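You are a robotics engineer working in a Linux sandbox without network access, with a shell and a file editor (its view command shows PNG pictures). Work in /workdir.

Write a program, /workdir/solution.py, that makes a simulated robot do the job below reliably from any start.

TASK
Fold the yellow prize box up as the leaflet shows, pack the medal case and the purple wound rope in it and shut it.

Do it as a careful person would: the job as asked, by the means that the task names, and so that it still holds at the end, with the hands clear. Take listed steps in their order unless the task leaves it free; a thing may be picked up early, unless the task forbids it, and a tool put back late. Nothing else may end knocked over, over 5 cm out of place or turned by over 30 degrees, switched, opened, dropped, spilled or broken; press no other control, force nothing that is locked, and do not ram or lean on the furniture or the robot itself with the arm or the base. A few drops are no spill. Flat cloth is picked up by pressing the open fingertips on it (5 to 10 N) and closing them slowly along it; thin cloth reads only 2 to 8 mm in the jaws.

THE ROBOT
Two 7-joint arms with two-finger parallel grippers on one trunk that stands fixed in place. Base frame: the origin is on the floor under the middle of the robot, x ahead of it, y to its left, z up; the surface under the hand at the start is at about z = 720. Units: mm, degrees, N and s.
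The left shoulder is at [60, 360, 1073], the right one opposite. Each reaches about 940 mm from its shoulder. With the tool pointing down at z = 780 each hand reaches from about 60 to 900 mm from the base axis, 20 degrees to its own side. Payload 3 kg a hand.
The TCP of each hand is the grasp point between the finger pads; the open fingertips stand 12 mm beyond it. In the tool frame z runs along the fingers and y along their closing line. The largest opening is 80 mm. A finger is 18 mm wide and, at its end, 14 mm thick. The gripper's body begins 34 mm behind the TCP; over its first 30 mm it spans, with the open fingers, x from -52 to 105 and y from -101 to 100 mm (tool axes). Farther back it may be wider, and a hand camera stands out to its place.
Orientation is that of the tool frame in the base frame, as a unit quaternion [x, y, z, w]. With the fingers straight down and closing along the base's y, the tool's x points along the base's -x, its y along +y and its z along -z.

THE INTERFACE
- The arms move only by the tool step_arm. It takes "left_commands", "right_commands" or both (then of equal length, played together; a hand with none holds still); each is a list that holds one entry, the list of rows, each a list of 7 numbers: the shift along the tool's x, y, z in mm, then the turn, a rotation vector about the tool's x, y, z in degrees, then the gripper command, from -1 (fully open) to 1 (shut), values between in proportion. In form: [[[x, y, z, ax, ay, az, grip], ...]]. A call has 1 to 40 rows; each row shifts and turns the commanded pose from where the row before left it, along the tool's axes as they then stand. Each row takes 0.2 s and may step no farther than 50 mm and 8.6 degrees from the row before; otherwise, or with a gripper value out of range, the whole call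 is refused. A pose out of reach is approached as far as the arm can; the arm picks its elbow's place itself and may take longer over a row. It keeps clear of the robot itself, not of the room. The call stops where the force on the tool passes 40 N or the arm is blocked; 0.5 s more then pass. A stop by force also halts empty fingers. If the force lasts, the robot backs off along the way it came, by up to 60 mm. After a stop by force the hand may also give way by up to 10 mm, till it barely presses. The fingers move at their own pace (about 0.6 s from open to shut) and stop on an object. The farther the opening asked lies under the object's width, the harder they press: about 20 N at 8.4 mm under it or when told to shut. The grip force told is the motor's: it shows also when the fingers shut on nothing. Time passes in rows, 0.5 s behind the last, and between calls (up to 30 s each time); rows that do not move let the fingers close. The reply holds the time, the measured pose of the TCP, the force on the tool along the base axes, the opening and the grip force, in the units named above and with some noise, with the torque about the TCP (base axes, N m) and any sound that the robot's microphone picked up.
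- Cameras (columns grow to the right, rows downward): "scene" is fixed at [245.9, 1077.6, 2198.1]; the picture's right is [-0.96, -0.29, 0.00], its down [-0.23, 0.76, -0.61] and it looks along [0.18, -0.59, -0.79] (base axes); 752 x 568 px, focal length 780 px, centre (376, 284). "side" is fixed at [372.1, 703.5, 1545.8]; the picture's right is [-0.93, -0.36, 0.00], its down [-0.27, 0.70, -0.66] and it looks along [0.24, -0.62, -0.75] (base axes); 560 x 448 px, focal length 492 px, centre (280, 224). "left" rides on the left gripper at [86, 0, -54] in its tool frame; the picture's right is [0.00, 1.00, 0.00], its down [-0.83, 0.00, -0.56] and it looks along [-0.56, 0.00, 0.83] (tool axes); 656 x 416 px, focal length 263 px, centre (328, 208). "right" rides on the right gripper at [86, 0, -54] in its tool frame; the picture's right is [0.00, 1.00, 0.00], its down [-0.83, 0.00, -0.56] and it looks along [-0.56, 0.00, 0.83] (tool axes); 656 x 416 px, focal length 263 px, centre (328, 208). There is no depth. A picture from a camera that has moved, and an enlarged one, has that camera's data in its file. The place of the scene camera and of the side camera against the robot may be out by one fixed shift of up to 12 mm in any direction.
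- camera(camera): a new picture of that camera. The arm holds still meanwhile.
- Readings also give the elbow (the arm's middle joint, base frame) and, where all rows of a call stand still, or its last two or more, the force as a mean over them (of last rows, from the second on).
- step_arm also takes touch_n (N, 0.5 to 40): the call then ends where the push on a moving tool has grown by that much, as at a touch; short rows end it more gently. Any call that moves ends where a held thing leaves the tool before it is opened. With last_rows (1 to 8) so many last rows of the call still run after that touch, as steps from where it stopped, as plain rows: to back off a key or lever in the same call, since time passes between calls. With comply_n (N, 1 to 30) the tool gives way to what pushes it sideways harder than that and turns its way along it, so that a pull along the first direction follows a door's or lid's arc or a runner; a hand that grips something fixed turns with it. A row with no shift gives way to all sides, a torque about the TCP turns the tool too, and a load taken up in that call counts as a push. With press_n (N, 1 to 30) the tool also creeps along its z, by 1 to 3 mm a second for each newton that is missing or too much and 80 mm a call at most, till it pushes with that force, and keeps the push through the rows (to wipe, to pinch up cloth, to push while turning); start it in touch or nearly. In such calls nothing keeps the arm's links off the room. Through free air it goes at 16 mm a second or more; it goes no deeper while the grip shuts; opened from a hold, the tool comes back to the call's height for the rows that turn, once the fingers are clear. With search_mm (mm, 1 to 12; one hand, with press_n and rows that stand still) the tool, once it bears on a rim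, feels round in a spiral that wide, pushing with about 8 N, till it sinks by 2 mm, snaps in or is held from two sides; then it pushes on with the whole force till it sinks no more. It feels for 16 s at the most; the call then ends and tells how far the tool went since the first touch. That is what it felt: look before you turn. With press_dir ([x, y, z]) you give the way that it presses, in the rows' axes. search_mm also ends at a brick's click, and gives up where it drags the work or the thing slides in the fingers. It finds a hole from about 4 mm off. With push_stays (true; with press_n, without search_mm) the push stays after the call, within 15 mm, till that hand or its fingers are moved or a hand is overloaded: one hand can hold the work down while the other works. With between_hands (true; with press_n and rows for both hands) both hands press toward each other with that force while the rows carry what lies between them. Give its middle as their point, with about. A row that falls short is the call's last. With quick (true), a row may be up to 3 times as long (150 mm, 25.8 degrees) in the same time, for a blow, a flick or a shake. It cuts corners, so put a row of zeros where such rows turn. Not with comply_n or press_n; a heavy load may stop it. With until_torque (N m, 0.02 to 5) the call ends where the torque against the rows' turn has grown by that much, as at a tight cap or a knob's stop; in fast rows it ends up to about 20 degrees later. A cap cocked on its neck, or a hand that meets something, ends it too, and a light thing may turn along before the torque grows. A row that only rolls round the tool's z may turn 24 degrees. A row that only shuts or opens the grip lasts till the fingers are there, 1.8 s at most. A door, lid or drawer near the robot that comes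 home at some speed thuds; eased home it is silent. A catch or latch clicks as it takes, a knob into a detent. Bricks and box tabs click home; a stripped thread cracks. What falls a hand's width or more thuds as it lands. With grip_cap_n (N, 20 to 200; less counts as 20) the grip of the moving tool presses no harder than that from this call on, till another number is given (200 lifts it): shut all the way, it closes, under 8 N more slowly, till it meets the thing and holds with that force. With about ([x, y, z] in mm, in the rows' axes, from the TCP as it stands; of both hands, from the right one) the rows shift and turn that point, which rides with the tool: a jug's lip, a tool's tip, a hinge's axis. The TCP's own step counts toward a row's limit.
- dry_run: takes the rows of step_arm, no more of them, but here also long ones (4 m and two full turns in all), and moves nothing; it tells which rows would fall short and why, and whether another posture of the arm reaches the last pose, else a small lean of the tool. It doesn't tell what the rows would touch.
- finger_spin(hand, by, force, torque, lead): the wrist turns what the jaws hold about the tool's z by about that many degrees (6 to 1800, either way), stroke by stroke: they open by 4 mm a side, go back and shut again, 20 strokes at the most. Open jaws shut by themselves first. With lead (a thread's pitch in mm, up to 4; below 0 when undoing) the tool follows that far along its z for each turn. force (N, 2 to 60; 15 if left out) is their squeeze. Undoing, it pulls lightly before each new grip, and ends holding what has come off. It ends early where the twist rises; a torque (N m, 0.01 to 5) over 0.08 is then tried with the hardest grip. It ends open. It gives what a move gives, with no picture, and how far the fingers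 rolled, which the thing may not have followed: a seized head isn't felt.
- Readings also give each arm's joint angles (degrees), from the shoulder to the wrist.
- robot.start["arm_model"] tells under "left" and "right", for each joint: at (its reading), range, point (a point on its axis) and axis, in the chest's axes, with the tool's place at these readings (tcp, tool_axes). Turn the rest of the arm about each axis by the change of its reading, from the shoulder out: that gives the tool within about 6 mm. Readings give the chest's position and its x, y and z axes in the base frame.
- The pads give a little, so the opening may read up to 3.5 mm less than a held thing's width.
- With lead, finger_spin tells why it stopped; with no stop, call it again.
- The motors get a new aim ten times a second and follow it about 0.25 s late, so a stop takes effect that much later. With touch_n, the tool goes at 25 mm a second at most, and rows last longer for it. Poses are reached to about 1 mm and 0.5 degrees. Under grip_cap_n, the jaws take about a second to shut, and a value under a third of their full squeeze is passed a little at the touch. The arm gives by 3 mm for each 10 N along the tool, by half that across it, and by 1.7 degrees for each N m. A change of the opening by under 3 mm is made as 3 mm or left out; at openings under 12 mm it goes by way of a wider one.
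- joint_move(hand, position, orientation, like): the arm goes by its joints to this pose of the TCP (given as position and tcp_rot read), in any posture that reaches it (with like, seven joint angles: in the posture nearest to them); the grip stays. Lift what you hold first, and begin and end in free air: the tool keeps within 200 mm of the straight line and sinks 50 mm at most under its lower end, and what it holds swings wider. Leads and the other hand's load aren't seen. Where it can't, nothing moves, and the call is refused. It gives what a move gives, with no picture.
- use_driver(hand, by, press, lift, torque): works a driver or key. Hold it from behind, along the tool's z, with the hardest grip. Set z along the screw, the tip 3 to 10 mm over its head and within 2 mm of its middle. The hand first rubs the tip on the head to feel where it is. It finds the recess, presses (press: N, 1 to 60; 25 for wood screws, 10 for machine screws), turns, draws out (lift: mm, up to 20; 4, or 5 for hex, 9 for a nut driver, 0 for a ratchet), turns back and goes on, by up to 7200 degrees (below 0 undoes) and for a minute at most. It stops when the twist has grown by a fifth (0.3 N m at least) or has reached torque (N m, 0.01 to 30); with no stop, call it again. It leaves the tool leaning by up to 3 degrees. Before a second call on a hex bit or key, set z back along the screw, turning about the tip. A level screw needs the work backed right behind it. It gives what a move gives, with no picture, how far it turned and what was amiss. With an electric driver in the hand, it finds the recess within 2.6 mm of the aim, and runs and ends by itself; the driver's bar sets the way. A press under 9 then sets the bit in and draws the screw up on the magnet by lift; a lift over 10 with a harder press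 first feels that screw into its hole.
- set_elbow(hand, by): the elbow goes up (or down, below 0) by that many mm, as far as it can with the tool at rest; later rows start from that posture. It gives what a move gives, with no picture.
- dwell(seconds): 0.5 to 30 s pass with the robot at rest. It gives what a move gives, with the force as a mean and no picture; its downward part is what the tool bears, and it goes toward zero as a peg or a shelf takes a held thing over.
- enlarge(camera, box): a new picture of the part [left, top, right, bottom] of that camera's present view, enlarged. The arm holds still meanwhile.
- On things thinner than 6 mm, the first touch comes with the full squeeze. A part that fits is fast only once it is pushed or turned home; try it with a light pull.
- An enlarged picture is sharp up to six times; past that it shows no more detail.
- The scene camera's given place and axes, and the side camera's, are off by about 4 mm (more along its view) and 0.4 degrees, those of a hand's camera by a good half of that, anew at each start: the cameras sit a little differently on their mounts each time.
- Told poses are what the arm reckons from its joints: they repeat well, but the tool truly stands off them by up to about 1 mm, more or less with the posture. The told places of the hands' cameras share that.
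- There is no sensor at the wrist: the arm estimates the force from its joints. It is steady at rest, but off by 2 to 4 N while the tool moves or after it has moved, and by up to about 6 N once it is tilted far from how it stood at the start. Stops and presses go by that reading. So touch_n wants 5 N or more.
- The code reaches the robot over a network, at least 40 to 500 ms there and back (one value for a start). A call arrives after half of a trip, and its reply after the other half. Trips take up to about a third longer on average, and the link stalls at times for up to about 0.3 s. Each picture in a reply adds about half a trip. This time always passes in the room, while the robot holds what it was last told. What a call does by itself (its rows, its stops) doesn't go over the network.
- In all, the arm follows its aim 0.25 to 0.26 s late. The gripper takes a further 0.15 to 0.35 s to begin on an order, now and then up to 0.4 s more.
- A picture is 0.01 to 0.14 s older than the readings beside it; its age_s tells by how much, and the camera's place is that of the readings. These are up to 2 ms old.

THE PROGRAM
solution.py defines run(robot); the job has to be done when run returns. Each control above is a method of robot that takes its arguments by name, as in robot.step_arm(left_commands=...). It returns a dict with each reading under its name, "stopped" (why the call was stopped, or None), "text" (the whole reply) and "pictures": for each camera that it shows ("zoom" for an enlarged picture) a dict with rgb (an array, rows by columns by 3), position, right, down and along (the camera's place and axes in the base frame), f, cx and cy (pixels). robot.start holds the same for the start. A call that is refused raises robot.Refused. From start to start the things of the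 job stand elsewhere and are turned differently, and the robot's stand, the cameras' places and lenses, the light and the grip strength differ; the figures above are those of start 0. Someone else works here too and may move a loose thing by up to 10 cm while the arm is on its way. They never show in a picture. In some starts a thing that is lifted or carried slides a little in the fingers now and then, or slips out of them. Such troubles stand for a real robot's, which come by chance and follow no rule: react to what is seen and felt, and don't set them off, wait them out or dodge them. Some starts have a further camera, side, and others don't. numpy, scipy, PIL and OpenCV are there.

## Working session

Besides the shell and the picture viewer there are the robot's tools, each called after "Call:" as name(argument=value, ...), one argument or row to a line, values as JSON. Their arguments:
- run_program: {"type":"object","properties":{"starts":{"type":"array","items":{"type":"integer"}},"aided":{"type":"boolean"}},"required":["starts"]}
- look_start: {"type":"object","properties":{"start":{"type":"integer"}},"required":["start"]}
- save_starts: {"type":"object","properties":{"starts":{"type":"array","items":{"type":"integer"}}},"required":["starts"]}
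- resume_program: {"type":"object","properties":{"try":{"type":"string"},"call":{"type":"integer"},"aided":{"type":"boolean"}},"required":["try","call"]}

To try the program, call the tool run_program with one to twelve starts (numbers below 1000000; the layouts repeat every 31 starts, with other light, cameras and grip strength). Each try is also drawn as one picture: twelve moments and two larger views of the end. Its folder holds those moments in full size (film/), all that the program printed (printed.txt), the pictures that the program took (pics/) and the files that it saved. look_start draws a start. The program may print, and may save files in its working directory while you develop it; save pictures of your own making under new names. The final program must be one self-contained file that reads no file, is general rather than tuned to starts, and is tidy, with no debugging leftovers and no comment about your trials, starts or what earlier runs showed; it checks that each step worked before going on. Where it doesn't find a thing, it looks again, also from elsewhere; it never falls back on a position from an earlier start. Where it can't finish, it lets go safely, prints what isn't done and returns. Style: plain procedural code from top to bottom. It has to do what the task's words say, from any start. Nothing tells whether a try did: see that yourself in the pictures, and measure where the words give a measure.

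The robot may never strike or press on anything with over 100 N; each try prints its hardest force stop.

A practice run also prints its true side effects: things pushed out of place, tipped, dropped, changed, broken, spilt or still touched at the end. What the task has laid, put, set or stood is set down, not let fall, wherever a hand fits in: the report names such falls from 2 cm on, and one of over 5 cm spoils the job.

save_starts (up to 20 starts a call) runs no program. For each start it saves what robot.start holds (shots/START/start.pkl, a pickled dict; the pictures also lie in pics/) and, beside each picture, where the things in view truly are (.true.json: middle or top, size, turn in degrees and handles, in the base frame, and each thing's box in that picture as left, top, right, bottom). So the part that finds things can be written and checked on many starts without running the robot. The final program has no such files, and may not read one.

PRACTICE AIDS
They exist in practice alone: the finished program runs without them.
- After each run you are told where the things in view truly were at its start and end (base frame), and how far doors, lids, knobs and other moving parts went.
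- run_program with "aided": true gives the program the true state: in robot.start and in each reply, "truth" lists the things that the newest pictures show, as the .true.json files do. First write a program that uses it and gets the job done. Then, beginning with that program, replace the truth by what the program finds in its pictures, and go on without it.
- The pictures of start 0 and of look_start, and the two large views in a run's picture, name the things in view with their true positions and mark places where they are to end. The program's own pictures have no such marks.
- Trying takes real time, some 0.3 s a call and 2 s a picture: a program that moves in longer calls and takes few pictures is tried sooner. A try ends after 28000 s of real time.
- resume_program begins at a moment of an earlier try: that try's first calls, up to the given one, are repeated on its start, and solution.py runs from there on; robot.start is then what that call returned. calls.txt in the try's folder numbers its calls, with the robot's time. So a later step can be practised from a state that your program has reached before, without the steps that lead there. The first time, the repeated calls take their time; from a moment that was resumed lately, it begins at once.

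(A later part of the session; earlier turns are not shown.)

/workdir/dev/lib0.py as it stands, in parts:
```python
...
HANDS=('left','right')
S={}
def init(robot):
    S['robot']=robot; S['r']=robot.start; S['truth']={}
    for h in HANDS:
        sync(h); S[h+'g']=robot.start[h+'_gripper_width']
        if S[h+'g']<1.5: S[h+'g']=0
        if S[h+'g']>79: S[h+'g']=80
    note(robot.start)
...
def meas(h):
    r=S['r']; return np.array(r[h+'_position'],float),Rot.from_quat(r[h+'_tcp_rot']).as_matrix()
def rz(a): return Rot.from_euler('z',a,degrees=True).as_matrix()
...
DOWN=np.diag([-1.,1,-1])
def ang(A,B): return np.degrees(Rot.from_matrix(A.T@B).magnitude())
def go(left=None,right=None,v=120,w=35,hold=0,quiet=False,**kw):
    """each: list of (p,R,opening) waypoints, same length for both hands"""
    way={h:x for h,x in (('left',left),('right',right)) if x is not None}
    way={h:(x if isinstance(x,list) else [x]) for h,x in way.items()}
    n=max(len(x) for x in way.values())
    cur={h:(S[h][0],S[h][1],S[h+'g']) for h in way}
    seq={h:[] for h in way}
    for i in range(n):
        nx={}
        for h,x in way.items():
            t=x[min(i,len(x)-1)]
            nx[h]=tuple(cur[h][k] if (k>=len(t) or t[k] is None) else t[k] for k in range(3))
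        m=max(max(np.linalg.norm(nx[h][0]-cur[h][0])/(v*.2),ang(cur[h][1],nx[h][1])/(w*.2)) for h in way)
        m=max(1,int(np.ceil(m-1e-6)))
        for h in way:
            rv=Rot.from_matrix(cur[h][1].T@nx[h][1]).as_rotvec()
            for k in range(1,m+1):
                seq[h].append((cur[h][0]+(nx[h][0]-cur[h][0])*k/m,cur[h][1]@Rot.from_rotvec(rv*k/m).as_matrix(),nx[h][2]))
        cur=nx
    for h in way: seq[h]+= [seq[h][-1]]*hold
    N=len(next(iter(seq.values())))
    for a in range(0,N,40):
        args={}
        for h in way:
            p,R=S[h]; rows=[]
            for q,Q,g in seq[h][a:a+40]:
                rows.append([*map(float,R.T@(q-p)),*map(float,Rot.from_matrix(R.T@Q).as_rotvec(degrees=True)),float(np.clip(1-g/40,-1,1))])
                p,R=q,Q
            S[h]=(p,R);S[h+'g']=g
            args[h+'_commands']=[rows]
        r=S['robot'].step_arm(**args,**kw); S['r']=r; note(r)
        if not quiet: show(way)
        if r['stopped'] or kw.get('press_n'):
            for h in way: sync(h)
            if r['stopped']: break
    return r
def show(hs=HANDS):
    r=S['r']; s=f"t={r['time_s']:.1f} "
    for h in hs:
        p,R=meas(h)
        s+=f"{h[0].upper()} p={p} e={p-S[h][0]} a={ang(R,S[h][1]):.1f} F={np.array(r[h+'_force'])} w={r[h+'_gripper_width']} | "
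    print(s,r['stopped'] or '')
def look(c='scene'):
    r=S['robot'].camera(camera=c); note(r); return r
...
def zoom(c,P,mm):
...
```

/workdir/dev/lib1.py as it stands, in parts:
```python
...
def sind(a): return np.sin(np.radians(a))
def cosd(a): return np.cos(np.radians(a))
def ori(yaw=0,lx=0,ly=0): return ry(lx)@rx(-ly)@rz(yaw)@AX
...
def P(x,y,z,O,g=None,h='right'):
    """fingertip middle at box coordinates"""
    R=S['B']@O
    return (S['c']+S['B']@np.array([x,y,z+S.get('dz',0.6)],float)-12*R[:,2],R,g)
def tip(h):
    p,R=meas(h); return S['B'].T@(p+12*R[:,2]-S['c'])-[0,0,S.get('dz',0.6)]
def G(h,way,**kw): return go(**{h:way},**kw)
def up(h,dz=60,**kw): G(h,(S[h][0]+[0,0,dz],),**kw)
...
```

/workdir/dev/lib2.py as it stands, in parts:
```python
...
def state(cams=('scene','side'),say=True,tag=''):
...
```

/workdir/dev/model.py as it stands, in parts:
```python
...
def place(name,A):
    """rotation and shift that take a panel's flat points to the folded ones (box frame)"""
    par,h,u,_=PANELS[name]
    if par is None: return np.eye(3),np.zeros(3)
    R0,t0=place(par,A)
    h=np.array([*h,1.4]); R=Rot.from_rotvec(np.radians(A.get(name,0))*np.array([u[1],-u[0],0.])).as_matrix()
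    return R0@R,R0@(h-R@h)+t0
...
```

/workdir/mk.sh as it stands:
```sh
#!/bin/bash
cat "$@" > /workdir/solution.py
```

Call:
run_program(
  starts=[18],
  aided=true,
)

```text
start 18: the program ran to its end; ended at 60 s after 39 calls; force stops 3, the hardest at 40 N; side effects: none; picture: runs/011_start18/film.png
truly, at the start (base frame, mm): yellow prize box middle [506.0, 49.0, 721.0], turned -82.0 degrees; medal case middle [592.0, -296.0, 728.0], turned 169.0 degrees; yellow prize box inside top [510.0, 50.0, 723.0], turned -82.0 degrees; purple wound rope middle [644.0, 465.0, 736.0], turned -83.0 degrees; yellow prize box right inner wall middle [534.0, -159.0, 721.0], turned to 0.0 degrees (shut 90.0, open 0.0); yellow prize box right wall top middle [529.0, -123.0, 721.0], turned to 0.0 degrees (shut 90.0, open 0.0); yellow prize box right outer wall middle [524.0, -86.0, 721.0], turned to -0.0 degrees (shut 90.0, open 0.0); yellow prize box right front ear middle [436.0, -86.0, 721.0], turned to -0.0 degrees (shut 90.0, open 0.0); yellow prize box right back ear middle [609.0, -63.0, 721.0], turned to 0.0 degrees (shut 90.0, open 0.0); yellow prize box left inner wall middle [479.0, 258.0, 721.0], turned to 0.0 degrees (shut 90.0, open 0.0); yellow prize box left wall top middle [484.0, 222.0, 721.0], turned to 0.0 degrees (shut 90.0, open 0.0); yellow prize box right lid wing middle [696.0, -43.0, 721.0], turned to 0.0 degrees (shut 90.0, open 0.0); yellow prize box left back ear middle [577.0, 184.0, 721.0], turned to 0.0 degrees (shut 90.0, open 0.0); yellow prize box left outer wall middle [488.0, 185.0, 721.0], turned to -0.0 degrees (shut 90.0, open 0.0); yellow prize box front wall middle [418.0, 38.0, 721.0], turned to 0.0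 degrees (shut 90.0, open 0.0); yellow prize box left lid wing middle [666.0, 188.0, 721.0], turned to 0.0 degrees (shut 90.0, open 0.0)
truly, at the end (base frame, mm): yellow prize box middle [516.0, 64.0, 721.0], turned -85.0 degrees; medal case middle [592.0, -296.0, 728.0], turned 169.0 degrees; yellow prize box inside top [520.0, 65.0, 723.0], turned -85.0 degrees; purple wound rope middle [644.0, 465.0, 736.0], turned -83.0 degrees; yellow prize box back wall middle [605.0, 73.0, 722.0], turned to 0.0 degrees (shut 90.0, open 0.0); yellow prize box front wall middle [428.0, 56.0, 722.0], turned to 0.1 degrees (shut 90.0, open 0.0); yellow prize box right outer wall middle [529.0, -72.0, 722.0], turned to 0.0 degrees (shut 90.0, open 0.0); yellow prize box right back ear middle [615.0, -51.0, 722.0], turned to 0.0 degrees (shut 90.0, open 0.0); yellow prize box left outer wall middle [503.0, 201.0, 722.0], turned to 0.0 degrees (shut 90.0, open 0.0); yellow prize box left back ear middle [591.0, 197.0, 722.0], turned to 0.0 degrees (shut 90.0, open 0.0); yellow prize box lid middle [692.0, 81.0, 722.0], turned to -0.0 degrees (shut 90.0, open 0.0); yellow prize box right front ear middle [441.0, -68.0, 722.0], turned to 0.0 degrees (shut 90.0, open 0.0); yellow prize box left front ear middle [417.0, 180.0, 722.0], turned to 0.0 degrees (shut 90.0, open 0.0); yellow prize box right wall top middle [532.0, -109.0, 722.0], turned to 0.0 degrees (shut 90.0, open 0.0); yellow prize box left wall top middle [500.0, 237.0, 722.0], turned to 0.0 degrees (shut 90.0, open 0.0); yellow prize box right lid wing middle [703.0, -35.0, 722.0], turned to 0.1 degrees (shut 90.0, open 0.0)
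truly, parts that move: yellow prize box right inner wall turns from 90 (shut) to 0 (open) degrees: 0 at the start, 0 to 0 on the way, 0 at the end; yellow prize box right wall top turns from 90 (shut) to 0 (open) degrees: 0 at the start, 0 to 0 on the way, 0 at the end; yellow prize box right outer wall turns from 90 (shut) to 0 (open) degrees: -0 at the start, -0 to 0.1 on the way, 0 at the end; yellow prize box right front ear turns from 90 (shut) to 0 (open) degrees: -0 at the start, -0 to -0 on the way, 0 at the end; yellow prize box right back ear turns from 90 (shut) to 0 (open) degrees: 0 at the start, 0 to 0 on the way, 0 at the end; yellow prize box left inner wall turns from 90 (shut) to 0 (open) degrees: 0 at the start, 0 to 0 on the way, -0 at the end; yellow prize box left wall top turns from 90 (shut) to 0 (open) degrees: 0 at the start, 0 to 0 on the way, 0 at the end; yellow prize box right lid wing turns from 90 (shut) to 0 (open) degrees: 0 at the start, 0 to 0.1 on the way, 0.1 at the end
 [] t=2 box [506.2  49.3] -82.5 tilt 0 
t=10.9 L p=[525.6  51.4 735.9] e=[-0.5 -0.5 -4.7] a=0.0 F=[-2.5  3.3  7.9] w=80.1 |  
t=14.4 L p=[526.   90.6 736. ] e=[ 0.4 -0.8  0.1] a=0.0 F=[-2.3 -0.3  8.3] w=79.8 |  
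>>> g 80 f 8 v 15 asked (0, 40) 0 got [ 2.6 16.6] -0.6
t=20.3 L p=[528.8  68.7 735.9] e=[ 0.1  0.4 -4.7] a=0.2 F=[0.3 1.1 6. ] w=0.0 |  
t=21.3 L p=[529.9  66.9 737.4] e=[ 1.1 38.2  1.5] a=0.3 F=[ 0.2  1.2 -0.7] w=0.0 |  stopped in row 2 (left hand): the force on the tool passed its limit at 40 N (the readings are from after the stop); the commanded pose is now the measured one
>>> g 0 f 8 v 60 asked (0, -40) 0 got [ 1.1 -2. ] 0.1
t=27.1 L p=[530.1  65.3 735.7] e=[ 0.3 -1.  -4.9] a=0.1 F=[-7.   4.1 21.2] w=79.8 |  
t=28.4 L p=[531.1  75.3 736. ] e=[  1.  -30.    0.3] a=0.3 F=[0.  0.6 0.7] w=79.8 |  stopped in row 3 (left hand): the force on the tool passed its limit at 40 N (the readings are from after the stop); the commanded pose is now the measured one
>>> g 80 f 20 v 60 asked (0, 40) 0 got [1.4 6.8] -0.3
t=34.2 L p=[531.7  72.5 735.9] e=[ 0.6 -0.5 -4.7] a=0.5 F=[-0.2  1.1  5. ] w=79.8 |  
t=35.4 L p=[530.7  62.7 736. ] e=[-1.  30.2  0.1] a=0.3 F=[-0.3  3.4 -0.7] w=79.8 |  stopped in row 3 (left hand): the force on the tool passed its limit at 40 N (the readings are from after the stop); the commanded pose is now the measured one
>>> g 80 f 4 v 60 asked (0, -40) 0 got [ 0.7 -2.7] 0.2
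t=41.4 L p=[532.6  69.6 735.7] e=[ 0.7 -0.8 -4.9] a=0.5 F=[-4.2  3.9 15.2] w=79.8 |  
t=43.3 L p=[532.9  69.3 735.8] e=[ 0.3 -0.3  0.1] a=0.8 F=[-2.1  0.8 15. ] w=79.8 |  
>>> g 80 f 15 v 40 asked (0, 0) -15 got [1.2 0.3] -1.5
t=49.7 L p=[536.8  70.8 737.8] e=[-0.4  0.3 -2.1] a=1.1 F=[-0.1  3.2  8.2] w=0.0 |  
t=51.0 L p=[536.8  99.8 738.3] e=[ 0.  -1.   0.5] a=0.2 F=[ 1.2 -2.   4.1] w=0.0 |  
>>> g 0 f 8 v 60 asked (0, 30) 0 got [ 0.8 22.7] -0.8
t=57.4 L p=[533.3  91.9 736.9] e=[-0.9  1.4 -3.5] a=0.2 F=[-3.3  5.1  8.4] w=0.0 |  
t=58.6 L p=[535.1  63.1 737. ] e=[1.8 1.2 0.1] a=0.2 F=[0.4 7.3 9.3] w=0.0 |  
>>> g 0 f 8 v 60 asked (0, -30) 0 got [  2.  -26.6] 0.8
```

```bash
cd /workdir && cat > dev/e7.py <<'EOF'
def drag2(f,d,da,v,OL,OR,X=140):
    go(left=[P(-X,0,25,OL,0),P(-X,0,7,OL,0)],right=[P(X,0,25,OR,0),P(X,0,7,OR,0)],quiet=True,hold=2)
    pd=list(map(float,S['left'][1].T@[0,0,-1.]))
    go(left=(None,),right=(None,),press_n=f,hold=8,quiet=True)
    c=S['c'].copy();y=S['yaw']
    way={h:[(c+np.array([*d,0])*t+rz(da*t)@(S[h][0]-c),rz(da*t)@S[h][1]) for t in np.linspace(0,1,5)[1:]] for h in HANDS}
    go(**way,v=v,w=v/2,press_n=f)
    go(**{h:(S[h][0]+[0,0,25],) for h in HANDS},quiet=True); state(('scene',),say=False)
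    print('>>> f',f,'v',v,'asked',d,da,'got',S['c'][:2]-c[:2],round(S['yaw']-y,1))
def run(robot):
    init(robot)
    state()
    A=(ori(0,-15),ori(0,15)); B=(ori(-90,-15),ori(90,15))
    go(left=P(-140,0,80,A[0],0),right=P(140,0,80,A[1],0))
    drag2(6,(0,0),-20,30,*A)
    drag2(6,(-30,0),20,30,*A)
    drag2(3,(0,40),0,30,*A)
    drag2(12,(0,-40),0,30,*A)
    go(left=P(-140,0,80,B[0],0),right=P(140,0,80,B[1],0))
    drag2(6,(0,0),-20,30,*B)
    drag2(6,(30,0),20,30,*B)
    drag2(3,(0,40),0,30,*B)
    drag2(12,(0,-40),0,30,*B)
EOF
./mk.sh dev/lib0.py dev/lib1.py dev/model.py dev/lib2.py dev/e7.py
```

```text
(no output)
```

Call:
run_program(
  starts=[18],
  aided=true,
)

```text
start 18: the program ran to its end; ended at 73 s after 44 calls; force stops 2, the hardest at 40 N; side effects: none; picture: runs/012_start18/film.png
truly, at the start (base frame, mm): yellow prize box middle [506.0, 49.0, 721.0], turned -82.0 degrees; medal case middle [592.0, -296.0, 728.0], turned 169.0 degrees; yellow prize box inside top [510.0, 50.0, 723.0], turned -82.0 degrees; purple wound rope middle [644.0, 465.0, 736.0], turned -83.0 degrees; yellow prize box right inner wall middle [534.0, -159.0, 721.0], turned to 0.0 degrees (shut 90.0, open 0.0); yellow prize box right wall top middle [529.0, -123.0, 721.0], turned to 0.0 degrees (shut 90.0, open 0.0); yellow prize box right outer wall middle [524.0, -86.0, 721.0], turned to -0.0 degrees (shut 90.0, open 0.0); yellow prize box right front ear middle [436.0, -86.0, 721.0], turned to -0.0 degrees (shut 90.0, open 0.0); yellow prize box right back ear middle [609.0, -63.0, 721.0], turned to 0.0 degrees (shut 90.0, open 0.0); yellow prize box left inner wall middle [479.0, 258.0, 721.0], turned to 0.0 degrees (shut 90.0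, open 0.0); yellow prize box left wall top middle [484.0, 222.0, 721.0], turned to 0.0 degrees (shut 90.0, open 0.0); yellow prize box right lid wing middle [696.0, -43.0, 721.0], turned to 0.0 degrees (shut 90.0, open 0.0); yellow prize box left back ear middle [577.0, 184.0, 721.0], turned to 0.0 degrees (shut 90.0, open 0.0); yellow prize box left outer wall middle [488.0, 185.0, 721.0], turned to -0.0 degrees (shut 90.0, open 0.0); yellow prize box front wall middle [418.0, 38.0, 721.0], turned to 0.0 degrees (shut 90.0, open 0.0); yellow prize box left lid wing middle [666.0, 188.0, 721.0], turned to 0.0 degrees (shut 90.0, open 0.0)
truly, at the end (base frame, mm): yellow prize box middle [506.0, 50.0, 722.0], turned -85.0 degrees; medal case middle [592.0, -296.0, 728.0], turned 169.0 degrees; yellow prize box inside top [510.0, 50.0, 723.0], turned -85.0 degrees; purple wound rope middle [644.0, 465.0, 736.0], turned -83.0 degrees; yellow prize box right outer wall middle [518.0, -87.0, 721.0], turned to -0.0 degrees (shut 90.0, open 0.0); yellow prize box left outer wall middle [495.0, 186.0, 722.0], turned to -0.0 degrees (shut 90.0, open 0.0); yellow prize box right wall top middle [521.0, -123.0, 722.0], turned to 0.9 degrees (shut 90.0, open 0.0); yellow prize box left wall top middle [492.0, 223.0, 722.0], turned to 1.0 degrees (shut 90.0, open 0.0); yellow prize box right inner wall middle [524.0, -160.0, 722.0], turned to -0.0 degrees (shut 90.0, open 0.0); yellow prize box left inner wall middle [489.0, 259.0, 722.0], turned to -0.0 degrees (shut 90.0, open 0.0); yellow prize box right front ear middle [429.0, -82.0, 722.0], turned to 0.0 degrees (shut 90.0, open 0.0); yellow prize box left front ear middle [409.0, 167.0, 722.0], turned to 0.0 degrees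 (shut 90.0, open 0.0); yellow prize box right back ear middle [604.0, -67.0, 722.0], turned to 0.1 degrees (shut 90.0, open 0.0); yellow prize box left back ear middle [583.0, 181.0, 722.0], turned to 0.0 degrees (shut 90.0, open 0.0); yellow prize box front wall middle [418.0, 42.0, 722.0], turned to 0.1 degrees (shut 90.0, open 0.0); yellow prize box back wall middle [595.0, 57.0, 722.0], turned to 0.0 degrees (shut 90.0, open 0.0)
truly, parts that move: yellow prize box right inner wall turns from 90 (shut) to 0 (open) degrees: 0 at the start, 0 to 0 on the way, -0 at the end; yellow prize box right wall top turns from 90 (shut) to 0 (open) degrees: 0 at the start, 0 to 1.2 on the way, 0.9 at the end; yellow prize box right outer wall turns from 90 (shut) to 0 (open) degrees: -0 at the start, -0.1 to -0 on the way, -0 at the end; yellow prize box right front ear turns from 90 (shut) to 0 (open) degrees: -0 at the start, -0 to -0 on the way, 0 at the end; yellow prize box right back ear turns from 90 (shut) to 0 (open) degrees: 0 at the start, 0 to 0.1 on the way, 0.1 at the end; yellow prize box left inner wall turns from 90 (shut) to 0 (open) degrees: 0 at the start, 0 to 0 on the way, -0 at the end; yellow prize box left wall top turns from 90 (shut) to 0 (open) degrees: 0 at the start, 0 to 1.1 on the way, 1 at the end; yellow prize box right lid wing turns from 90 (shut) to 0 (open) degrees: 0 at the start, 0 to 0 on the way, 0 at the end
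 [] t=0 box [506.2  49.4] -82.5 tilt 0 
t=3.6 L p=[486.1 191.3 812.1] e=[-1.5  0.1 -0.1] a=0.3 F=[ 1.1 -0.1 -0.9] w=0.0 | R p=[525.1 -92.6 812.4] e=[ 0.2 -0.1  0.2] a=0.2 F=[-2.   0.3 -0.1] w=0.0 |  
t=11.2 L p=[535.8 188.  738.1] e=[-1.1 -0.6  0. ] a=0.3 F=[-3.2  4.3  5.8] w=0.0 | R p=[477.2 -90.7 737.9] e=[ 1.4 -0.6 -0.1] a=0.4 F=[ 2.6 -0.7  7.8] w=0.0 |  
>>> f 6 v 30 asked (0, 0) -20 got [ 1.  -1.3] -17.8
t=20.3 L p=[454.5 188.4 737.8] e=[ 1.2 -0.4 -0.5] a=0.7 F=[4.4 0.1 6. ] w=0.0 | R p=[499.2 -93.2 737.8] e=[ 0.1 -0.1  0. ] a=0.6 F=[-1.5  1.   5.8] w=0.0 |  
>>> f 6 v 30 asked (-30, 0) 20 got [-23.1   1.2] 16.8
t=27.8 L p=[467.1 230.  737.9] e=[ 0.2 -1.5 -0.4] a=0.1 F=[-0.6 -3.2  7.4] w=0.0 | R p=[500.1 -53.1 738.3] e=[-0.2  0.1  0. ] a=0.0 F=[-1.1 -0.6  1.7] w=0.0 |  
>>> f 3 v 30 asked (0, 40) 0 got [-1.7 36.1] -0.8
t=35.3 L p=[467.6 189.8 738.1] e=[-0.4  1.4  0.7] a=0.2 F=[0.8 5.2 4.3] w=0.0 | R p=[498.4 -90.8 736.4] e=[ 1.   6.4 -0.8] a=0.8 F=[-1.4  7.1 17.9] w=0.0 |  
>>> f 12 v 30 asked (0, -40) 0 got [  0.8 -36.2] -0.0
t=39.9 L p=[469.  190.6 810.2] e=[-0.2 -0.9 -2. ] a=0.2 F=[ 0.3  0.6 -1.7] w=0.0 | R p=[495.7 -96.4 805.1] e=[-1.6 -3.1 -7.1] a=0.6 F=[ 0.9  0.2 -0.8] w=0.0 |  
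t=47.2 L p=[518.2 185.3 737.6] e=[0.3 0.5 0.3] a=0.4 F=[-3.1  0.2  7.4] w=0.0 | R p=[445.8 -92.1 737.2] e=[1.1 0.8 0. ] a=0.2 F=[2.8 0.1 8.3] w=0.3 |  
>>> f 6 v 30 asked (0, 0) -20 got [3.8 0.4] -15.8
t=56.3 L p=[494.  189.7 737.4] e=[ 1.  -0.2  0.2] a=0.4 F=[2.9 1.6 4.5] w=0.0 | R p=[539.5 -91.8 737.6] e=[-0.4  0.4  0.2] a=0.5 F=[-3.   0.7  6.1] w=0.0 |  
>>> f 6 v 30 asked (30, 0) 20 got [21.  -1.1] 15.7
t=63.8 L p=[493.5 229.4 737.4] e=[ 0.1 -1.4  0.1] a=0.2 F=[ 0.2 -3.5  5.8] w=0.0 | R p=[522.5 -54.5 737.5] e=[0.4 0.2 0.1] a=0.2 F=[-0.2  0.   0. ] w=0.0 |  
>>> f 3 v 30 asked (0, 40) 0 got [-2.9 36. ] -0.8
t=71.3 L p=[493.8 189.5 737.4] e=[0.5 1.3 0.1] a=0.1 F=[0.9 4.6 7.9] w=0.0 | R p=[518.1 -92.2 737.1] e=[ 1.1  5.9 -0.2] a=0.7 F=[ 1.5  5.1 16.9] w=0.0 |  
>>> f 12 v 30 asked (0, -40) 0 got [  1.2 -34.6] 0.0
```

```bash
cd /workdir && cat >> dev/lib2.py <<'EOF'
def drag_to(x,y,yaw,f=5):
    OL,OR=ori(0,-15),ori(0,15)
    for it in range(4):
        state(say=False)
        d=np.array([x,y])-S['c'][:2]; da=(yaw-S['yaw']+180)%360-180
        if np.hypot(*d)<8 and abs(da)<2: break
        z=80 if it==0 else 25
        go(left=[P(-140,0,z,OL,0),P(-140,0,7,OL,0)],right=[P(140,0,z,OR,0),P(140,0,7,OR,0)],quiet=True,hold=2)
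        go(left=(None,),right=(None,),press_n=f,hold=8,quiet=True)
        c=S['c'].copy(); d=d*1.15; da*=1.15
        way={h:[(c+np.array([*d,0])*t+rz(da*t)@(S[h][0]-c),rz(da*t)@S[h][1]) for t in np.linspace(0,1,5)[1:]] for h in HANDS}
        go(**way,v=35,w=15,press_n=f,quiet=True)
        go(**{h:(S[h][0]+[0,0,25],) for h in HANDS},quiet=True)
def press(h,x,y,O,g=80,f=15,z=None):
    G(h,([P(x,y,z,O,g)] if z else [])+[P(x,y,7,O,g)],quiet=True,hold=2)
    G(h,(None,),press_n=f,push_stays=True,hold=7,press_dir=list(map(float,S[h][1].T@[0,0,-1.])),quiet=True)
def peel(h,hinge,u,L,O,top=50,over=2,z=40):
    hinge=np.array(hinge,float);u=np.array(u,float)
    at=lambda r,zz:P(*(hinge+u*(r+14.3)),zz,O,0)
    G(h,[at(L+8,z),at(L+8,6)],quiet=True,hold=1)
    G(h,at(L+8,-6),touch_n=5,quiet=True)
    z0=tip(h)[2]+0.3
    G(h,[at(L+8,z0),at(L-over,z0)],v=15,hold=1)
    way=[at(L*cosd(a)-over-min(a,20)*.08,z0+L*sind(a)) for a in (2,4,7,10,15,20,25,30,35,40,45,50,55,60) if a<=top]
    G(h,way,v=30,hold=6)
    G(h,at(L+10,z0+L*sind(top)-3),quiet=True)
def held(name,A,pt,O,g):
    R,t=place(name,A); return P(*(R@np.array(pt,float)+t),R@O,g)
EOF
cat > dev/e8.py <<'EOF'
def run(robot):
    init(robot)
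    drag_to(460,20,-90)
    state()
    up('right',50,quiet=True)
    press('left',-50,-15,ori(0))
    O=ori(180)
    G('right',P(190,100,90,O,0),quiet=True,w=42)
    peel('right',(92,187),(1,0),57,O)
    state(tag='peeled')
    # second pass with open jaws
    a0=S['A'].get('wingR',20); g=50
    at=lambda r,z,gg=g:P(92+r-g/2,187,z,O,gg)
    arc=lambda a:at(56*cosd(a)+1.4*sind(a),max(5,1.4+57*sind(a)-12))
    G('right',[at(66,50),at(66,arc(a0)[0][2]-732.6)]+[arc(a) for a in np.arange(a0,91,5)],v=50)
    state(tag='pushed')
    Og=ori(180,0,12)
    G('right',[P(92,187,41,Og,8),P(92,187,41,Og,0)],v=30,hold=5)
    state(tag='pinched')
    for B0,B1 in((0,30),(30,60),(60,95)):
        r=G('right',[held('lid',{'back':b,'lid':-.7*b},(92,187,41),Og,0) for b in np.arange(B0+5,B1+1,5)],v=40)
        show(['left'])
        state(tag=f'B{B1}')
        if r['stopped']: return
    zoom('scene',S['c']+[50,0,50],200)
    zoom('side',S['c']+[50,0,50],200)
EOF
./mk.sh dev/lib0.py dev/lib1.py dev/model.py dev/lib2.py dev/e8.py
```

```text
(no output)
```

Call:
run_program(
  starts=[18],
  aided=true,
)

```text
start 18: the program ran to its end; ended at 49 s after 38 calls; force stops 2, the hardest at 53 N; side effects: prize box left side is still touched; picture: runs/013_start18/film.png
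truly, at the start (base frame, mm): yellow prize box middle [506.0, 49.0, 721.0], turned -82.0 degrees; medal case middle [592.0, -296.0, 728.0], turned 169.0 degrees; yellow prize box inside top [510.0, 50.0, 723.0], turned -82.0 degrees; purple wound rope middle [644.0, 465.0, 736.0], turned -83.0 degrees; yellow prize box right inner wall middle [534.0, -159.0, 721.0], turned to 0.0 degrees (shut 90.0, open 0.0); yellow prize box right wall top middle [529.0, -123.0, 721.0], turned to 0.0 degrees (shut 90.0, open 0.0); yellow prize box right outer wall middle [524.0, -86.0, 721.0], turned to -0.0 degrees (shut 90.0, open 0.0); yellow prize box right front ear middle [436.0, -86.0, 721.0], turned to -0.0 degrees (shut 90.0, open 0.0); yellow prize box right back ear middle [609.0, -63.0, 721.0], turned to 0.0 degrees (shut 90.0, open 0.0); yellow prize box left inner wall middle [479.0, 258.0, 721.0], turned to 0.0 degrees (shut 90.0, open 0.0); yellow prize box left wall top middle [484.0, 222.0, 721.0], turned to 0.0 degrees (shut 90.0, open 0.0); yellow prize box right lid wing middle [696.0, -43.0, 721.0], turned to 0.0 degrees (shut 90.0, open 0.0); yellow prize box left back ear middle [577.0, 184.0, 721.0], turned to 0.0 degrees (shut 90.0, open 0.0); yellow prize box left outer wall middle [488.0, 185.0, 721.0], turned to -0.0 degrees (shut 90.0, open 0.0); yellow prize box front wall middle [418.0, 38.0, 721.0], turned to 0.0 degrees (shut 90.0, open 0.0); yellow prize box left lid wing middle [666.0, 188.0, 721.0], turned to 0.0 degrees (shut 90.0, open 0.0)
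truly, at the end (base frame, mm): yellow prize box middle [466.0, 15.0, 721.0], turned -89.0 degrees; medal case middle [592.0, -296.0, 728.0], turned 169.0 degrees; yellow prize box inside top [470.0, 15.0, 723.0], turned -89.0 degrees; purple wound rope middle [644.0, 465.0, 736.0], turned -83.0 degrees; yellow prize box right inner wall middle [468.0, -195.0, 722.0], turned to -0.0 degrees (shut 90.0, open 0.0); yellow prize box left outer wall middle [464.0, 152.0, 722.0], turned to 0.0 degrees (shut 90.0, open 0.0); yellow prize box front wall middle [377.0, 14.0, 722.0], turned to 0.0 degrees (shut 90.0, open 0.0); yellow prize box left front ear middle [377.0, 139.0, 722.0], turned to 0.0 degrees (shut 90.0, open 0.0); yellow prize box right wall top middle [467.0, -159.0, 722.0], turned to 1.0 degrees (shut 90.0, open 0.0); yellow prize box back wall middle [555.0, 16.0, 722.0], turned to 0.0 degrees (shut 90.0, open 0.0); yellow prize box left wall top middle [464.0, 189.0, 722.0], turned to 0.3 degrees (shut 90.0, open 0.0); yellow prize box left back ear middle [552.0, 141.0, 722.0], turned to 0.0 degrees (shut 90.0, open 0.0); yellow prize box right outer wall middle [467.0, -122.0, 722.0], turned to 0.1 degrees (shut 90.0, open 0.0); yellow prize box right front ear middle [379.0, -110.0, 722.0], turned to 0.0 degrees (shut 90.0, open 0.0); yellow prize box left inner wall middle [463.0, 225.0, 722.0], turned to -0.0 degrees (shut 90.0, open 0.0); yellow prize box right back ear middle [555.0, -108.0, 722.0], turned to 0.0 degrees (shut 90.0, open 0.0)
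truly, parts that move: yellow prize box right inner wall turns from 90 (shut) to 0 (open) degrees: 0 at the start, 0 to 0 on the way, -0 at the end; yellow prize box right wall top turns from 90 (shut) to 0 (open) degrees: 0 at the start, 0 to 1.2 on the way, 1 at the end; yellow prize box right outer wall turns from 90 (shut) to 0 (open) degrees: -0 at the start, -0 to 0.1 on the way, 0.1 at the end; yellow prize box right front ear turns from 90 (shut) to 0 (open) degrees: -0 at the start, -0 to -0 on the way, 0 at the end; yellow prize box right back ear turns from 90 (shut) to 0 (open) degrees: 0 at the start, 0 to 0 on the way, 0 at the end; yellow prize box left inner wall turns from 90 (shut) to 0 (open) degrees: 0 at the start, 0 to 0 on the way, -0 at the end; yellow prize box left wall top turns from 90 (shut) to 0 (open) degrees: 0 at the start, 0 to 0.4 on the way, 0.3 at the end; yellow prize box right lid wing turns from 90 (shut) to 0 (open) degrees: 0 at the start, 0 to 0 on the way, 0 at the end
 [] t=11 box [460.9  18.3] -90.8 tilt 0 
t=30.0 R p=[ 536.3 -163.5  818.1] e=[-109.3  -18.    12.8] a=36.5 F=[-0.6 -0.4  0.5] w=0.0 |  
t=31.3 R p=[ 536.3 -163.5  818.1] e=[-109.6  -39.9  -30.9] a=36.5 F=[-0.5 -0.4  0.5] w=0.0 |  
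 [peeled] t=32 box [461.1  18.4] -90.8 tilt 0 
t=36.4 R p=[ 540.4 -156.7  735.3] e=[-106.7 -104.   -43.7] a=36.9 F=[0.7 0.9 4.8] w=50.2 |  stopped in row 13 (right hand): the force on the tool passed its limit at 53 N (the readings are from after the stop); the commanded pose is now the measured one
 [pushed] t=36 box [461.1  19.9] -90.7 tilt 0 topR=1
t=38.5 R p=[ 545.6 -153.   736.2] e=[-103.9  -78.7  -37.1] a=37.9 F=[1.  1.7 1.3] w=8.8 |  
 [pinched] t=38 box [465.3  15.2] -89.3 tilt 0 topR=1
t=41.0 R p=[ 526.6 -166.6  775.2] e=[-111.4  -91.8  -41.5] a=38.3 F=[ 1.1  0.1 -0.3] w=0.0 |  
t=41.0 L p=[446.6  68.2 736. ] e=[ 0.1 -0.2  0. ] a=0.2 F=[ 1.9  1.  -0.8] w=80.1 |  
 [B30] t=41 box [465.3  15.1] -89.3 tilt 0 topR=1
t=44.7 R p=[ 492.7 -190.   797.5] e=[-110.5 -114.7  -52.1] a=38.0 F=[ 0.3  0.8 -0.7] w=0.0 |  
t=44.7 L p=[446.6  68.1 736. ] e=[ 0.1 -0.3  0. ] a=0.1 F=[ 2.3  2.2 -1.1] w=80.1 |  
 [B60] t=45 box [465.6  15.2] -89.4 tilt 0 topR=1
t=47.7 R p=[ 447.9 -221.7  800.1] e=[-102.6 -145.7  -65.7] a=38.3 F=[ 0.5 -0.3 -1.6] w=0.0 |  
t=47.7 L p=[446.6  68.3 736.3] e=[ 0.1 -0.1  0.3] a=0.1 F=[ 1.6  1.5 -0.7] w=80.1 |  
 [B95] t=48 box [465.6  15.2] -89.4 tilt 0 topR=1
```

View /workdir/runs/013_start18/film.png

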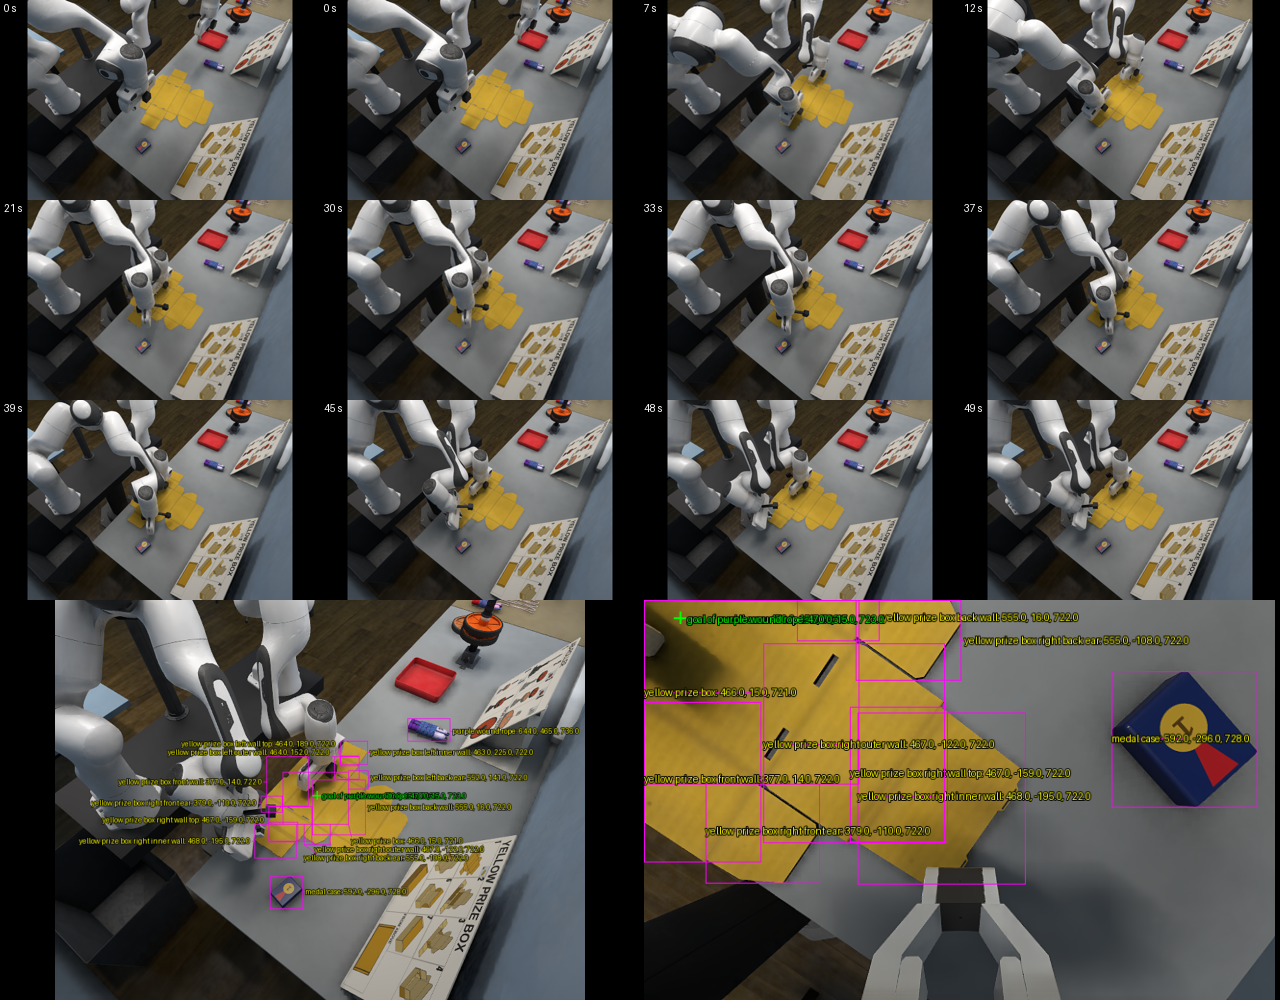

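```bash
cd /workdir && python3 -c "
import pickle,numpy as np
d=pickle.load(open('shots/18/start.pkl','rb'))
print([k for k in d])
for h in('left','right'):
    m=d['arm_model'][h]
    for k,v in m.items():
        if isinstance(v,list) and isinstance(v[0],dict):
            for j in v: print(j)
        else: print(k,v)
for s in range(0,31,3):
    d=pickle.load(open(f'shots/{s}/start.pkl','rb')); print(s,d['left_joint angles'],d['right_joint angles'],d['chest position'])
"
```

```text
['stopped', 'text', 'time_s', 'left_position', 'left_tcp_rot', 'left_force', 'left_wrist_torque', 'left_gripper_width', 'left_grasp_force', 'left_joint angles', 'left_elbow', 'right_position', 'right_tcp_rot', 'right_force', 'right_wrist_torque', 'right_gripper_width', 'right_grasp_force', 'right_joint angles', 'right_elbow', 'chest position', 'chest axes', 'pictures', 'arm_model']
at [0.51, -7.37, 0.35, 133.85, 0.1, 53.47, 1.03]
range [[-164.0, 164.0], [-99.0, 99.0], [-164.0, 164.0], [6.0, 174.0], [-164.0, 164.0], [-33.0, 179.0], [-209.0, 119.0]]
point [[60.0, 360.0, 0.0], [60.0, 360.0, 0.0], [19.5, 360.4, 313.4], [101.3, 359.1, 324.0], [459.1, 353.9, 162.0], [459.1, 353.9, 162.0], [547.1, 352.6, 55.1]]
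axis [[0.0, 0.0, -1.0], [0.0089, 1.0, 0.0], [0.1282, -0.0011, -0.9917], [0.015, 0.9999, 0.0008], [-0.804, 0.0116, 0.5945], [0.0139, 0.9999, -0.0007], [-0.0009, 0.0007, 1.0]]
slides [False, False, False, False, False, False, False]
tcp [547.2, 352.5, -44.9]
tool_axes [[-1.0, -0.0041, -0.0009], [-0.0041, 1.0, -0.0007], [0.0009, -0.0007, -1.0]]
at [15.43, -2.58, 4.34, 136.34, 0.25, 46.19, 19.51]
range [[-164.0, 164.0], [-99.0, 99.0], [-164.0, 164.0], [6.0, 174.0], [-164.0, 164.0], [-33.0, 179.0], [-209.0, 119.0]]
point [[60.0, -360.0, 0.0], [60.0, -360.0, 0.0], [46.3, -363.8, 315.7], [123.8, -335.9, 319.4], [438.8, -223.5, 113.4], [438.8, -223.5, 113.4], [521.8, -194.0, 6.4]]
axis [[0.0, 0.0, 1.0], [-0.266, 0.964, 0.0], [-0.0435, -0.012, 0.999], [-0.3381, 0.9411, -0.0034], [0.6805, 0.242, -0.6917], [-0.3352, 0.9421, -0.0003], [0.0009, 0.0001, -1.0]]
slides [False, False, False, False, False, False, False]
tcp [521.9, -194.0, -93.6]
tool_axes [[-1.0, -0.0014, -0.0009], [-0.0014, 1.0, 0.0], [0.0009, 0.0001, -1.0]]
0 [4.4, -25.1, 4.8, 149.1, 2.3, 55.8, 7.3] [50.3, 10.9, -23.1, 118.4, 5.5, 51.7, 24.1] [-0.1, 0.0, 1073.0]
3 [4.3, -23.5, 5.2, 145.9, 2.4, 57.6, 7.7] [8.8, 9.6, 4.5, 123.3, -0.9, 47.2, 14.0] [0.0, 0.1, 1073.2]
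6 [8.8, -9.0, 6.0, 146.3, 1.4, 42.7, 13.6] [11.7, 6.5, 4.8, 112.4, -0.7, 61.2, 16.8] [0.1, -0.1, 1073.1]
9 [7.9, -14.6, 8.8, 138.9, 2.7, 55.5, 14.9] [-37.7, 7.7, -3.2, 127.5, 0.6, 44.7, -41.3] [-0.2, -0.1, 1073.2]
12 [7.9, -7.4, 6.3, 144.2, 1.2, 43.2, 13.2] [6.2, -12.4, 6.7, 149.1, 2.1, 43.3, 11.1] [0.1, 0.1, 1073.1]
15 [10.4, 2.6, 5.0, 122.1, -0.3, 55.3, 15.6] [18.8, -10.5, 5.4, 135.6, 1.3, 54.9, 23.4] [0.0, 0.0, 1073.0]
18 [0.5, -7.4, 0.4, 133.8, 0.1, 53.5, 1.0] [15.4, -2.6, 4.3, 136.3, 0.3, 46.2, 19.5] [-0.1, -0.1, 1073.0]
21 [8.3, -16.7, 8.1, 147.0, 3.0, 49.5, 14.0] [9.1, -1.0, 8.0, 134.9, 0.2, 46.1, 16.8] [0.0, -0.1, 1073.0]
24 [5.0, -1.5, 2.3, 129.6, 0.0, 51.9, 7.3] [11.2, 8.3, 5.3, 118.8, -0.9, 52.8, 16.9] [-0.1, -0.1, 1072.9]
27 [2.3, -17.0, 3.0, 139.2, 1.1, 57.8, 4.6] [17.7, 3.9, 5.2, 123.6, -0.5, 52.5, 23.1] [0.2, -0.0, 1073.0]
30 [1.9, -31.8, -0.4, 154.6, -0.3, 57.2, 1.8] [20.9, 5.5, 4.9, 125.8, -0.6, 48.6, 26.1] [0.0, 0.1, 1073.1]
```

```bash
cd /workdir && python3 - <<'EOF'
s=open('dev/lib0.py').read()
s=s.replace('''def go(left''','''def split(h,R):
    z=R[:,2]; ax=np.cross([0,0,-1.],z); n=np.linalg.norm(ax)
    sw=ax/n*np.arctan2(n,-z[2]) if n>1e-9 else np.zeros(3)
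    T=Rot.from_rotvec(-sw).as_matrix()@R@DOWN
    mid=65 if h=='right' else -65
    return np.array([*np.degrees(sw[:2]),(np.degrees(np.arctan2(T[1,0],T[0,0]))-mid+180)%360-180+mid])
def join(v): return Rot.from_rotvec([v[0],v[1],0],degrees=True).as_matrix()@rz(v[2])@DOWN
class Short(Exception): pass
def go(left''')
s=s.replace("ang(cur[h][1],nx[h][1])/(w*.2))","np.linalg.norm(split(h,cur[h][1])-split(h,nx[h][1]))/(w*.2))")
s=s.replace("rv=Rot.from_matrix(cur[h][1].T@nx[h][1]).as_rotvec()","a,b=split(h,cur[h][1]),split(h,nx[h][1])")
s=s.replace("cur[h][1]@Rot.from_rotvec(rv*k/m).as_matrix()","join(a+(b-a)*k/m)")
s=s.replace("""            if r['stopped']: break
    return r""","""            if r['stopped']: break
    if r['stopped'] and not kw.get('touch_n'):
        print('STOP',r['stopped'][:90]); show(way)
        if not S.get('lax'): raise Short
    for h in way:
        p,R=meas(h)
        if np.linalg.norm(p-S[h][0])>14 or ang(R,S[h][1])>5:
            show(way); print(r['text']); raise Short
    return r""")
s=s.replace("""w={r[h+'_gripper_width']} | \"""","""w={r[h+'_gripper_width']} q={np.round(r[h+'_joint angles']).astype(int)} | \"""")
s=s.replace("""{h[0].upper()} p={p} e=""","""{h[0].upper()} {tip(h) if 'B' in S else p} e=""")
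open('dev/lib0.py','w').write(s)
EOF
cat > dev/main.py <<'EOF'
def run(robot):
    init(robot)
    try: job(robot)
    except Short:
        state(tag='FAILED')
EOF
sed -i 's/^def run(robot):/def job(robot):/; /^    init(robot)$/d' dev/e8.py
echo 'cat dev/lib0.py dev/lib1.py dev/model.py dev/lib2.py dev/main.py "$@" > solution.py; python3 -m py_compile solution.py' > m; chmod +x m; ./m dev/e8.py; head -20 runs/013_start18/calls.txt
```

```text
1 0.1 s camera
2 0.4 s camera
3 4.8 s step_arm
4 7.2 s step_arm
5 10.2 s step_arm
6 11.3 s step_arm
7 11.4 s camera
8 11.7 s camera
9 12.0 s camera
10 12.3 s camera
11 13.7 s step_arm
12 15.5 s step_arm
13 16.6 s step_arm
14 20.9 s step_arm
15 21.8 s step_arm
16 22.9 s step_arm
17 30.0 s step_arm
18 31.3 s step_arm
19 32.4 s step_arm
20 32.5 s camera
```

Call:
run_program(
  starts=[18],
  aided=true,
)

```text
start 18: the program ran to its end; ended at 54 s after 38 calls; force stops 1, the hardest at 40 N; side effects: prize box is still touched; picture: runs/014_start18/film.png
truly, at the start (base frame, mm): yellow prize box middle [506.0, 49.0, 721.0], turned -82.0 degrees; medal case middle [592.0, -296.0, 728.0], turned 169.0 degrees; yellow prize box inside top [510.0, 50.0, 723.0], turned -82.0 degrees; purple wound rope middle [644.0, 465.0, 736.0], turned -83.0 degrees; yellow prize box right inner wall middle [534.0, -159.0, 721.0], turned to 0.0 degrees (shut 90.0, open 0.0); yellow prize box right wall top middle [529.0, -123.0, 721.0], turned to 0.0 degrees (shut 90.0, open 0.0); yellow prize box right outer wall middle [524.0, -86.0, 721.0], turned to -0.0 degrees (shut 90.0, open 0.0); yellow prize box right front ear middle [436.0, -86.0, 721.0], turned to -0.0 degrees (shut 90.0, open 0.0); yellow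 prize box right back ear middle [609.0, -63.0, 721.0], turned to 0.0 degrees (shut 90.0, open 0.0); yellow prize box left inner wall middle [479.0, 258.0, 721.0], turned to 0.0 degrees (shut 90.0, open 0.0); yellow prize box left wall top middle [484.0, 222.0, 721.0], turned to 0.0 degrees (shut 90.0, open 0.0); yellow prize box right lid wing middle [696.0, -43.0, 721.0], turned to 0.0 degrees (shut 90.0, open 0.0); yellow prize box left back ear middle [577.0, 184.0, 721.0], turned to 0.0 degrees (shut 90.0, open 0.0); yellow prize box left outer wall middle [488.0, 185.0, 721.0], turned to -0.0 degrees (shut 90.0, open 0.0); yellow prize box front wall middle [418.0, 38.0, 721.0], turned to 0.0 degrees (shut 90.0, open 0.0); yellow prize box left lid wing middle [666.0, 188.0, 721.0], turned to 0.0 degrees (shut 90.0, open 0.0)
truly, at the end (base frame, mm): yellow prize box middle [463.0, 20.0, 721.0], turned -89.0 degrees; medal case middle [592.0, -296.0, 728.0], turned 169.0 degrees; yellow prize box inside top [467.0, 20.0, 723.0], turned -89.0 degrees; purple wound rope middle [644.0, 465.0, 736.0], turned -83.0 degrees; yellow prize box front wall middle [374.0, 19.0, 722.0], turned to 0.0 degrees (shut 90.0, open 0.0); yellow prize box left outer wall middle [462.0, 157.0, 722.0], turned to 0.0 degrees (shut 90.0, open 0.0); yellow prize box left front ear middle [374.0, 144.0, 722.0], turned to 0.0 degrees (shut 90.0, open 0.0); yellow prize box back wall middle [552.0, 21.0, 721.0], turned to -0.0 degrees (shut 90.0, open 0.0); yellow prize box left wall top middle [461.0, 194.0, 722.0], turned to 0.4 degrees (shut 90.0, open 0.0); yellow prize box left back ear middle [549.0, 145.0, 722.0], turned to 0.0 degrees (shut 90.0, open 0.0); yellow prize box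 right back ear middle [552.0, -104.0, 722.0], turned to 0.0 degrees (shut 90.0, open 0.0); yellow prize box left inner wall middle [461.0, 230.0, 722.0], turned to -0.0 degrees (shut 90.0, open 0.0); yellow prize box right outer wall middle [464.0, -117.0, 722.0], turned to 0.0 degrees (shut 90.0, open 0.0); yellow prize box right lid wing middle [640.0, -95.0, 722.0], turned to 0.3 degrees (shut 90.0, open 0.0); yellow prize box right wall top middle [465.0, -154.0, 722.0], turned to 0.4 degrees (shut 90.0, open 0.0); yellow prize box right front ear middle [377.0, -105.0, 722.0], turned to 0.0 degrees (shut 90.0, open 0.0)
truly, parts that move: yellow prize box right inner wall turns from 90 (shut) to 0 (open) degrees: 0 at the start, 0 to 0 on the way, -0 at the end; yellow prize box right wall top turns from 90 (shut) to 0 (open) degrees: 0 at the start, 0 to 0.4 on the way, 0.4 at the end; yellow prize box right outer wall turns from 90 (shut) to 0 (open) degrees: -0 at the start, -0 to -0 on the way, 0 at the end; yellow prize box right front ear turns from 90 (shut) to 0 (open) degrees: -0 at the start, -0 to -0 on the way, 0 at the end; yellow prize box right back ear turns from 90 (shut) to 0 (open) degrees: 0 at the start, 0 to 0 on the way, 0 at the end; yellow prize box left inner wall turns from 90 (shut) to 0 (open) degrees: 0 at the start, 0 to 0 on the way, -0 at the end; yellow prize box left wall top turns from 90 (shut) to 0 (open) degrees: 0 at the start, 0 to 0.4 on the way, 0.4 at the end; yellow prize box right lid wing turns from 90 (shut) to 0 (open) degrees: 0 at the start, 0 to 0.3 on the way, 0.3 at the end
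 [] t=12 box [462.1  18.8] -89.9 tilt 0 
t=28.2 R [161.4 186.7   0.2] e=[-0.3 -0.2 -0.2] a=0.3 F=[ 0.9 -1.2 -0.7] w=0.0 q=[  -7   51   27  104  -38   35 -136] |  
t=32.5 R [139.3 186.8  44.2] e=[-0.2 -0.   0.1] a=0.3 F=[ 0.   0.9 -0.4] w=0.0 q=[  -7   46   30  104  -35   39 -136] |  
 [peeled] t=34 box [461.8  20.1] -89.4 tilt 0 
t=40.6 R [ 68.2 187.3  46.6] e=[ 0.4 -0.1  0.2] a=0.3 F=[ 0.4 -0.3  1.4] w=49.7 q=[   1   51   31   96  -35   44 -132] |  
 [pushed] t=41 box [462.1  20.1] -89.4 tilt 0 
t=44.5 R [ 92.9 186.7  41.2] e=[-0.3 -0.9  0.2] a=0.2 F=[-0.6  1.3 -0.2] w=0.0 q=[  -2   56   34   88  -28   58 -141] |  
 [pinched] t=44 box [462.4  20.1] -89.4 tilt 0 
t=46.9 R [ 93.3 171.   83.9] e=[ 0.  -1.4 -0.2] a=0.4 F=[ 1.   0.9 -1.1] w=0.0 q=[  -5   44   35  102  -31   47 -136] |  
t=46.9 L [-48.6 -14.    3.2] e=[ 0.1 -0.1  0.2] a=0.0 F=[-0.7  2.   0.2] w=79.8 q=[ 51  32 -10 136  22  13  21] |  
 [B30] t=47 box [462.5  20.1] -89.4 tilt 0 
t=50.3 R [ 92.6 138.6 117.5] e=[ 0.6 -0.6  0.4] a=0.3 F=[ 0.5 -0.2 -1.1] w=0.0 q=[  -5   33   34  116  -36   36 -128] |  
t=50.3 L [-48.6 -14.    3.2] e=[ 0.2 -0.1  0.2] a=0.0 F=[ 0.2  2.6 -0.8] w=79.8 q=[ 51  32 -10 136  22  13  21] |  
 [B60] t=50 box [462.8  20.1] -89.5 tilt 0 
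t=53.2 R [ 92.4  87.5 134.5] e=[ 0.1 -0.4  0.8] a=0.2 F=[ 0.6 -0.3  0.8] w=0.0 q=[   0   22   29  130  -49   23 -111] |  
t=53.2 L [-48.6 -14.4   3.2] e=[ 0.1 -0.1  0.2] a=0.0 F=[ 0.   2.4 -0.7] w=79.8 q=[ 51  32 -10 136  22  13  21] |  
 [B95] t=53 box [462.9  20. ] -89.4 tilt 0
```

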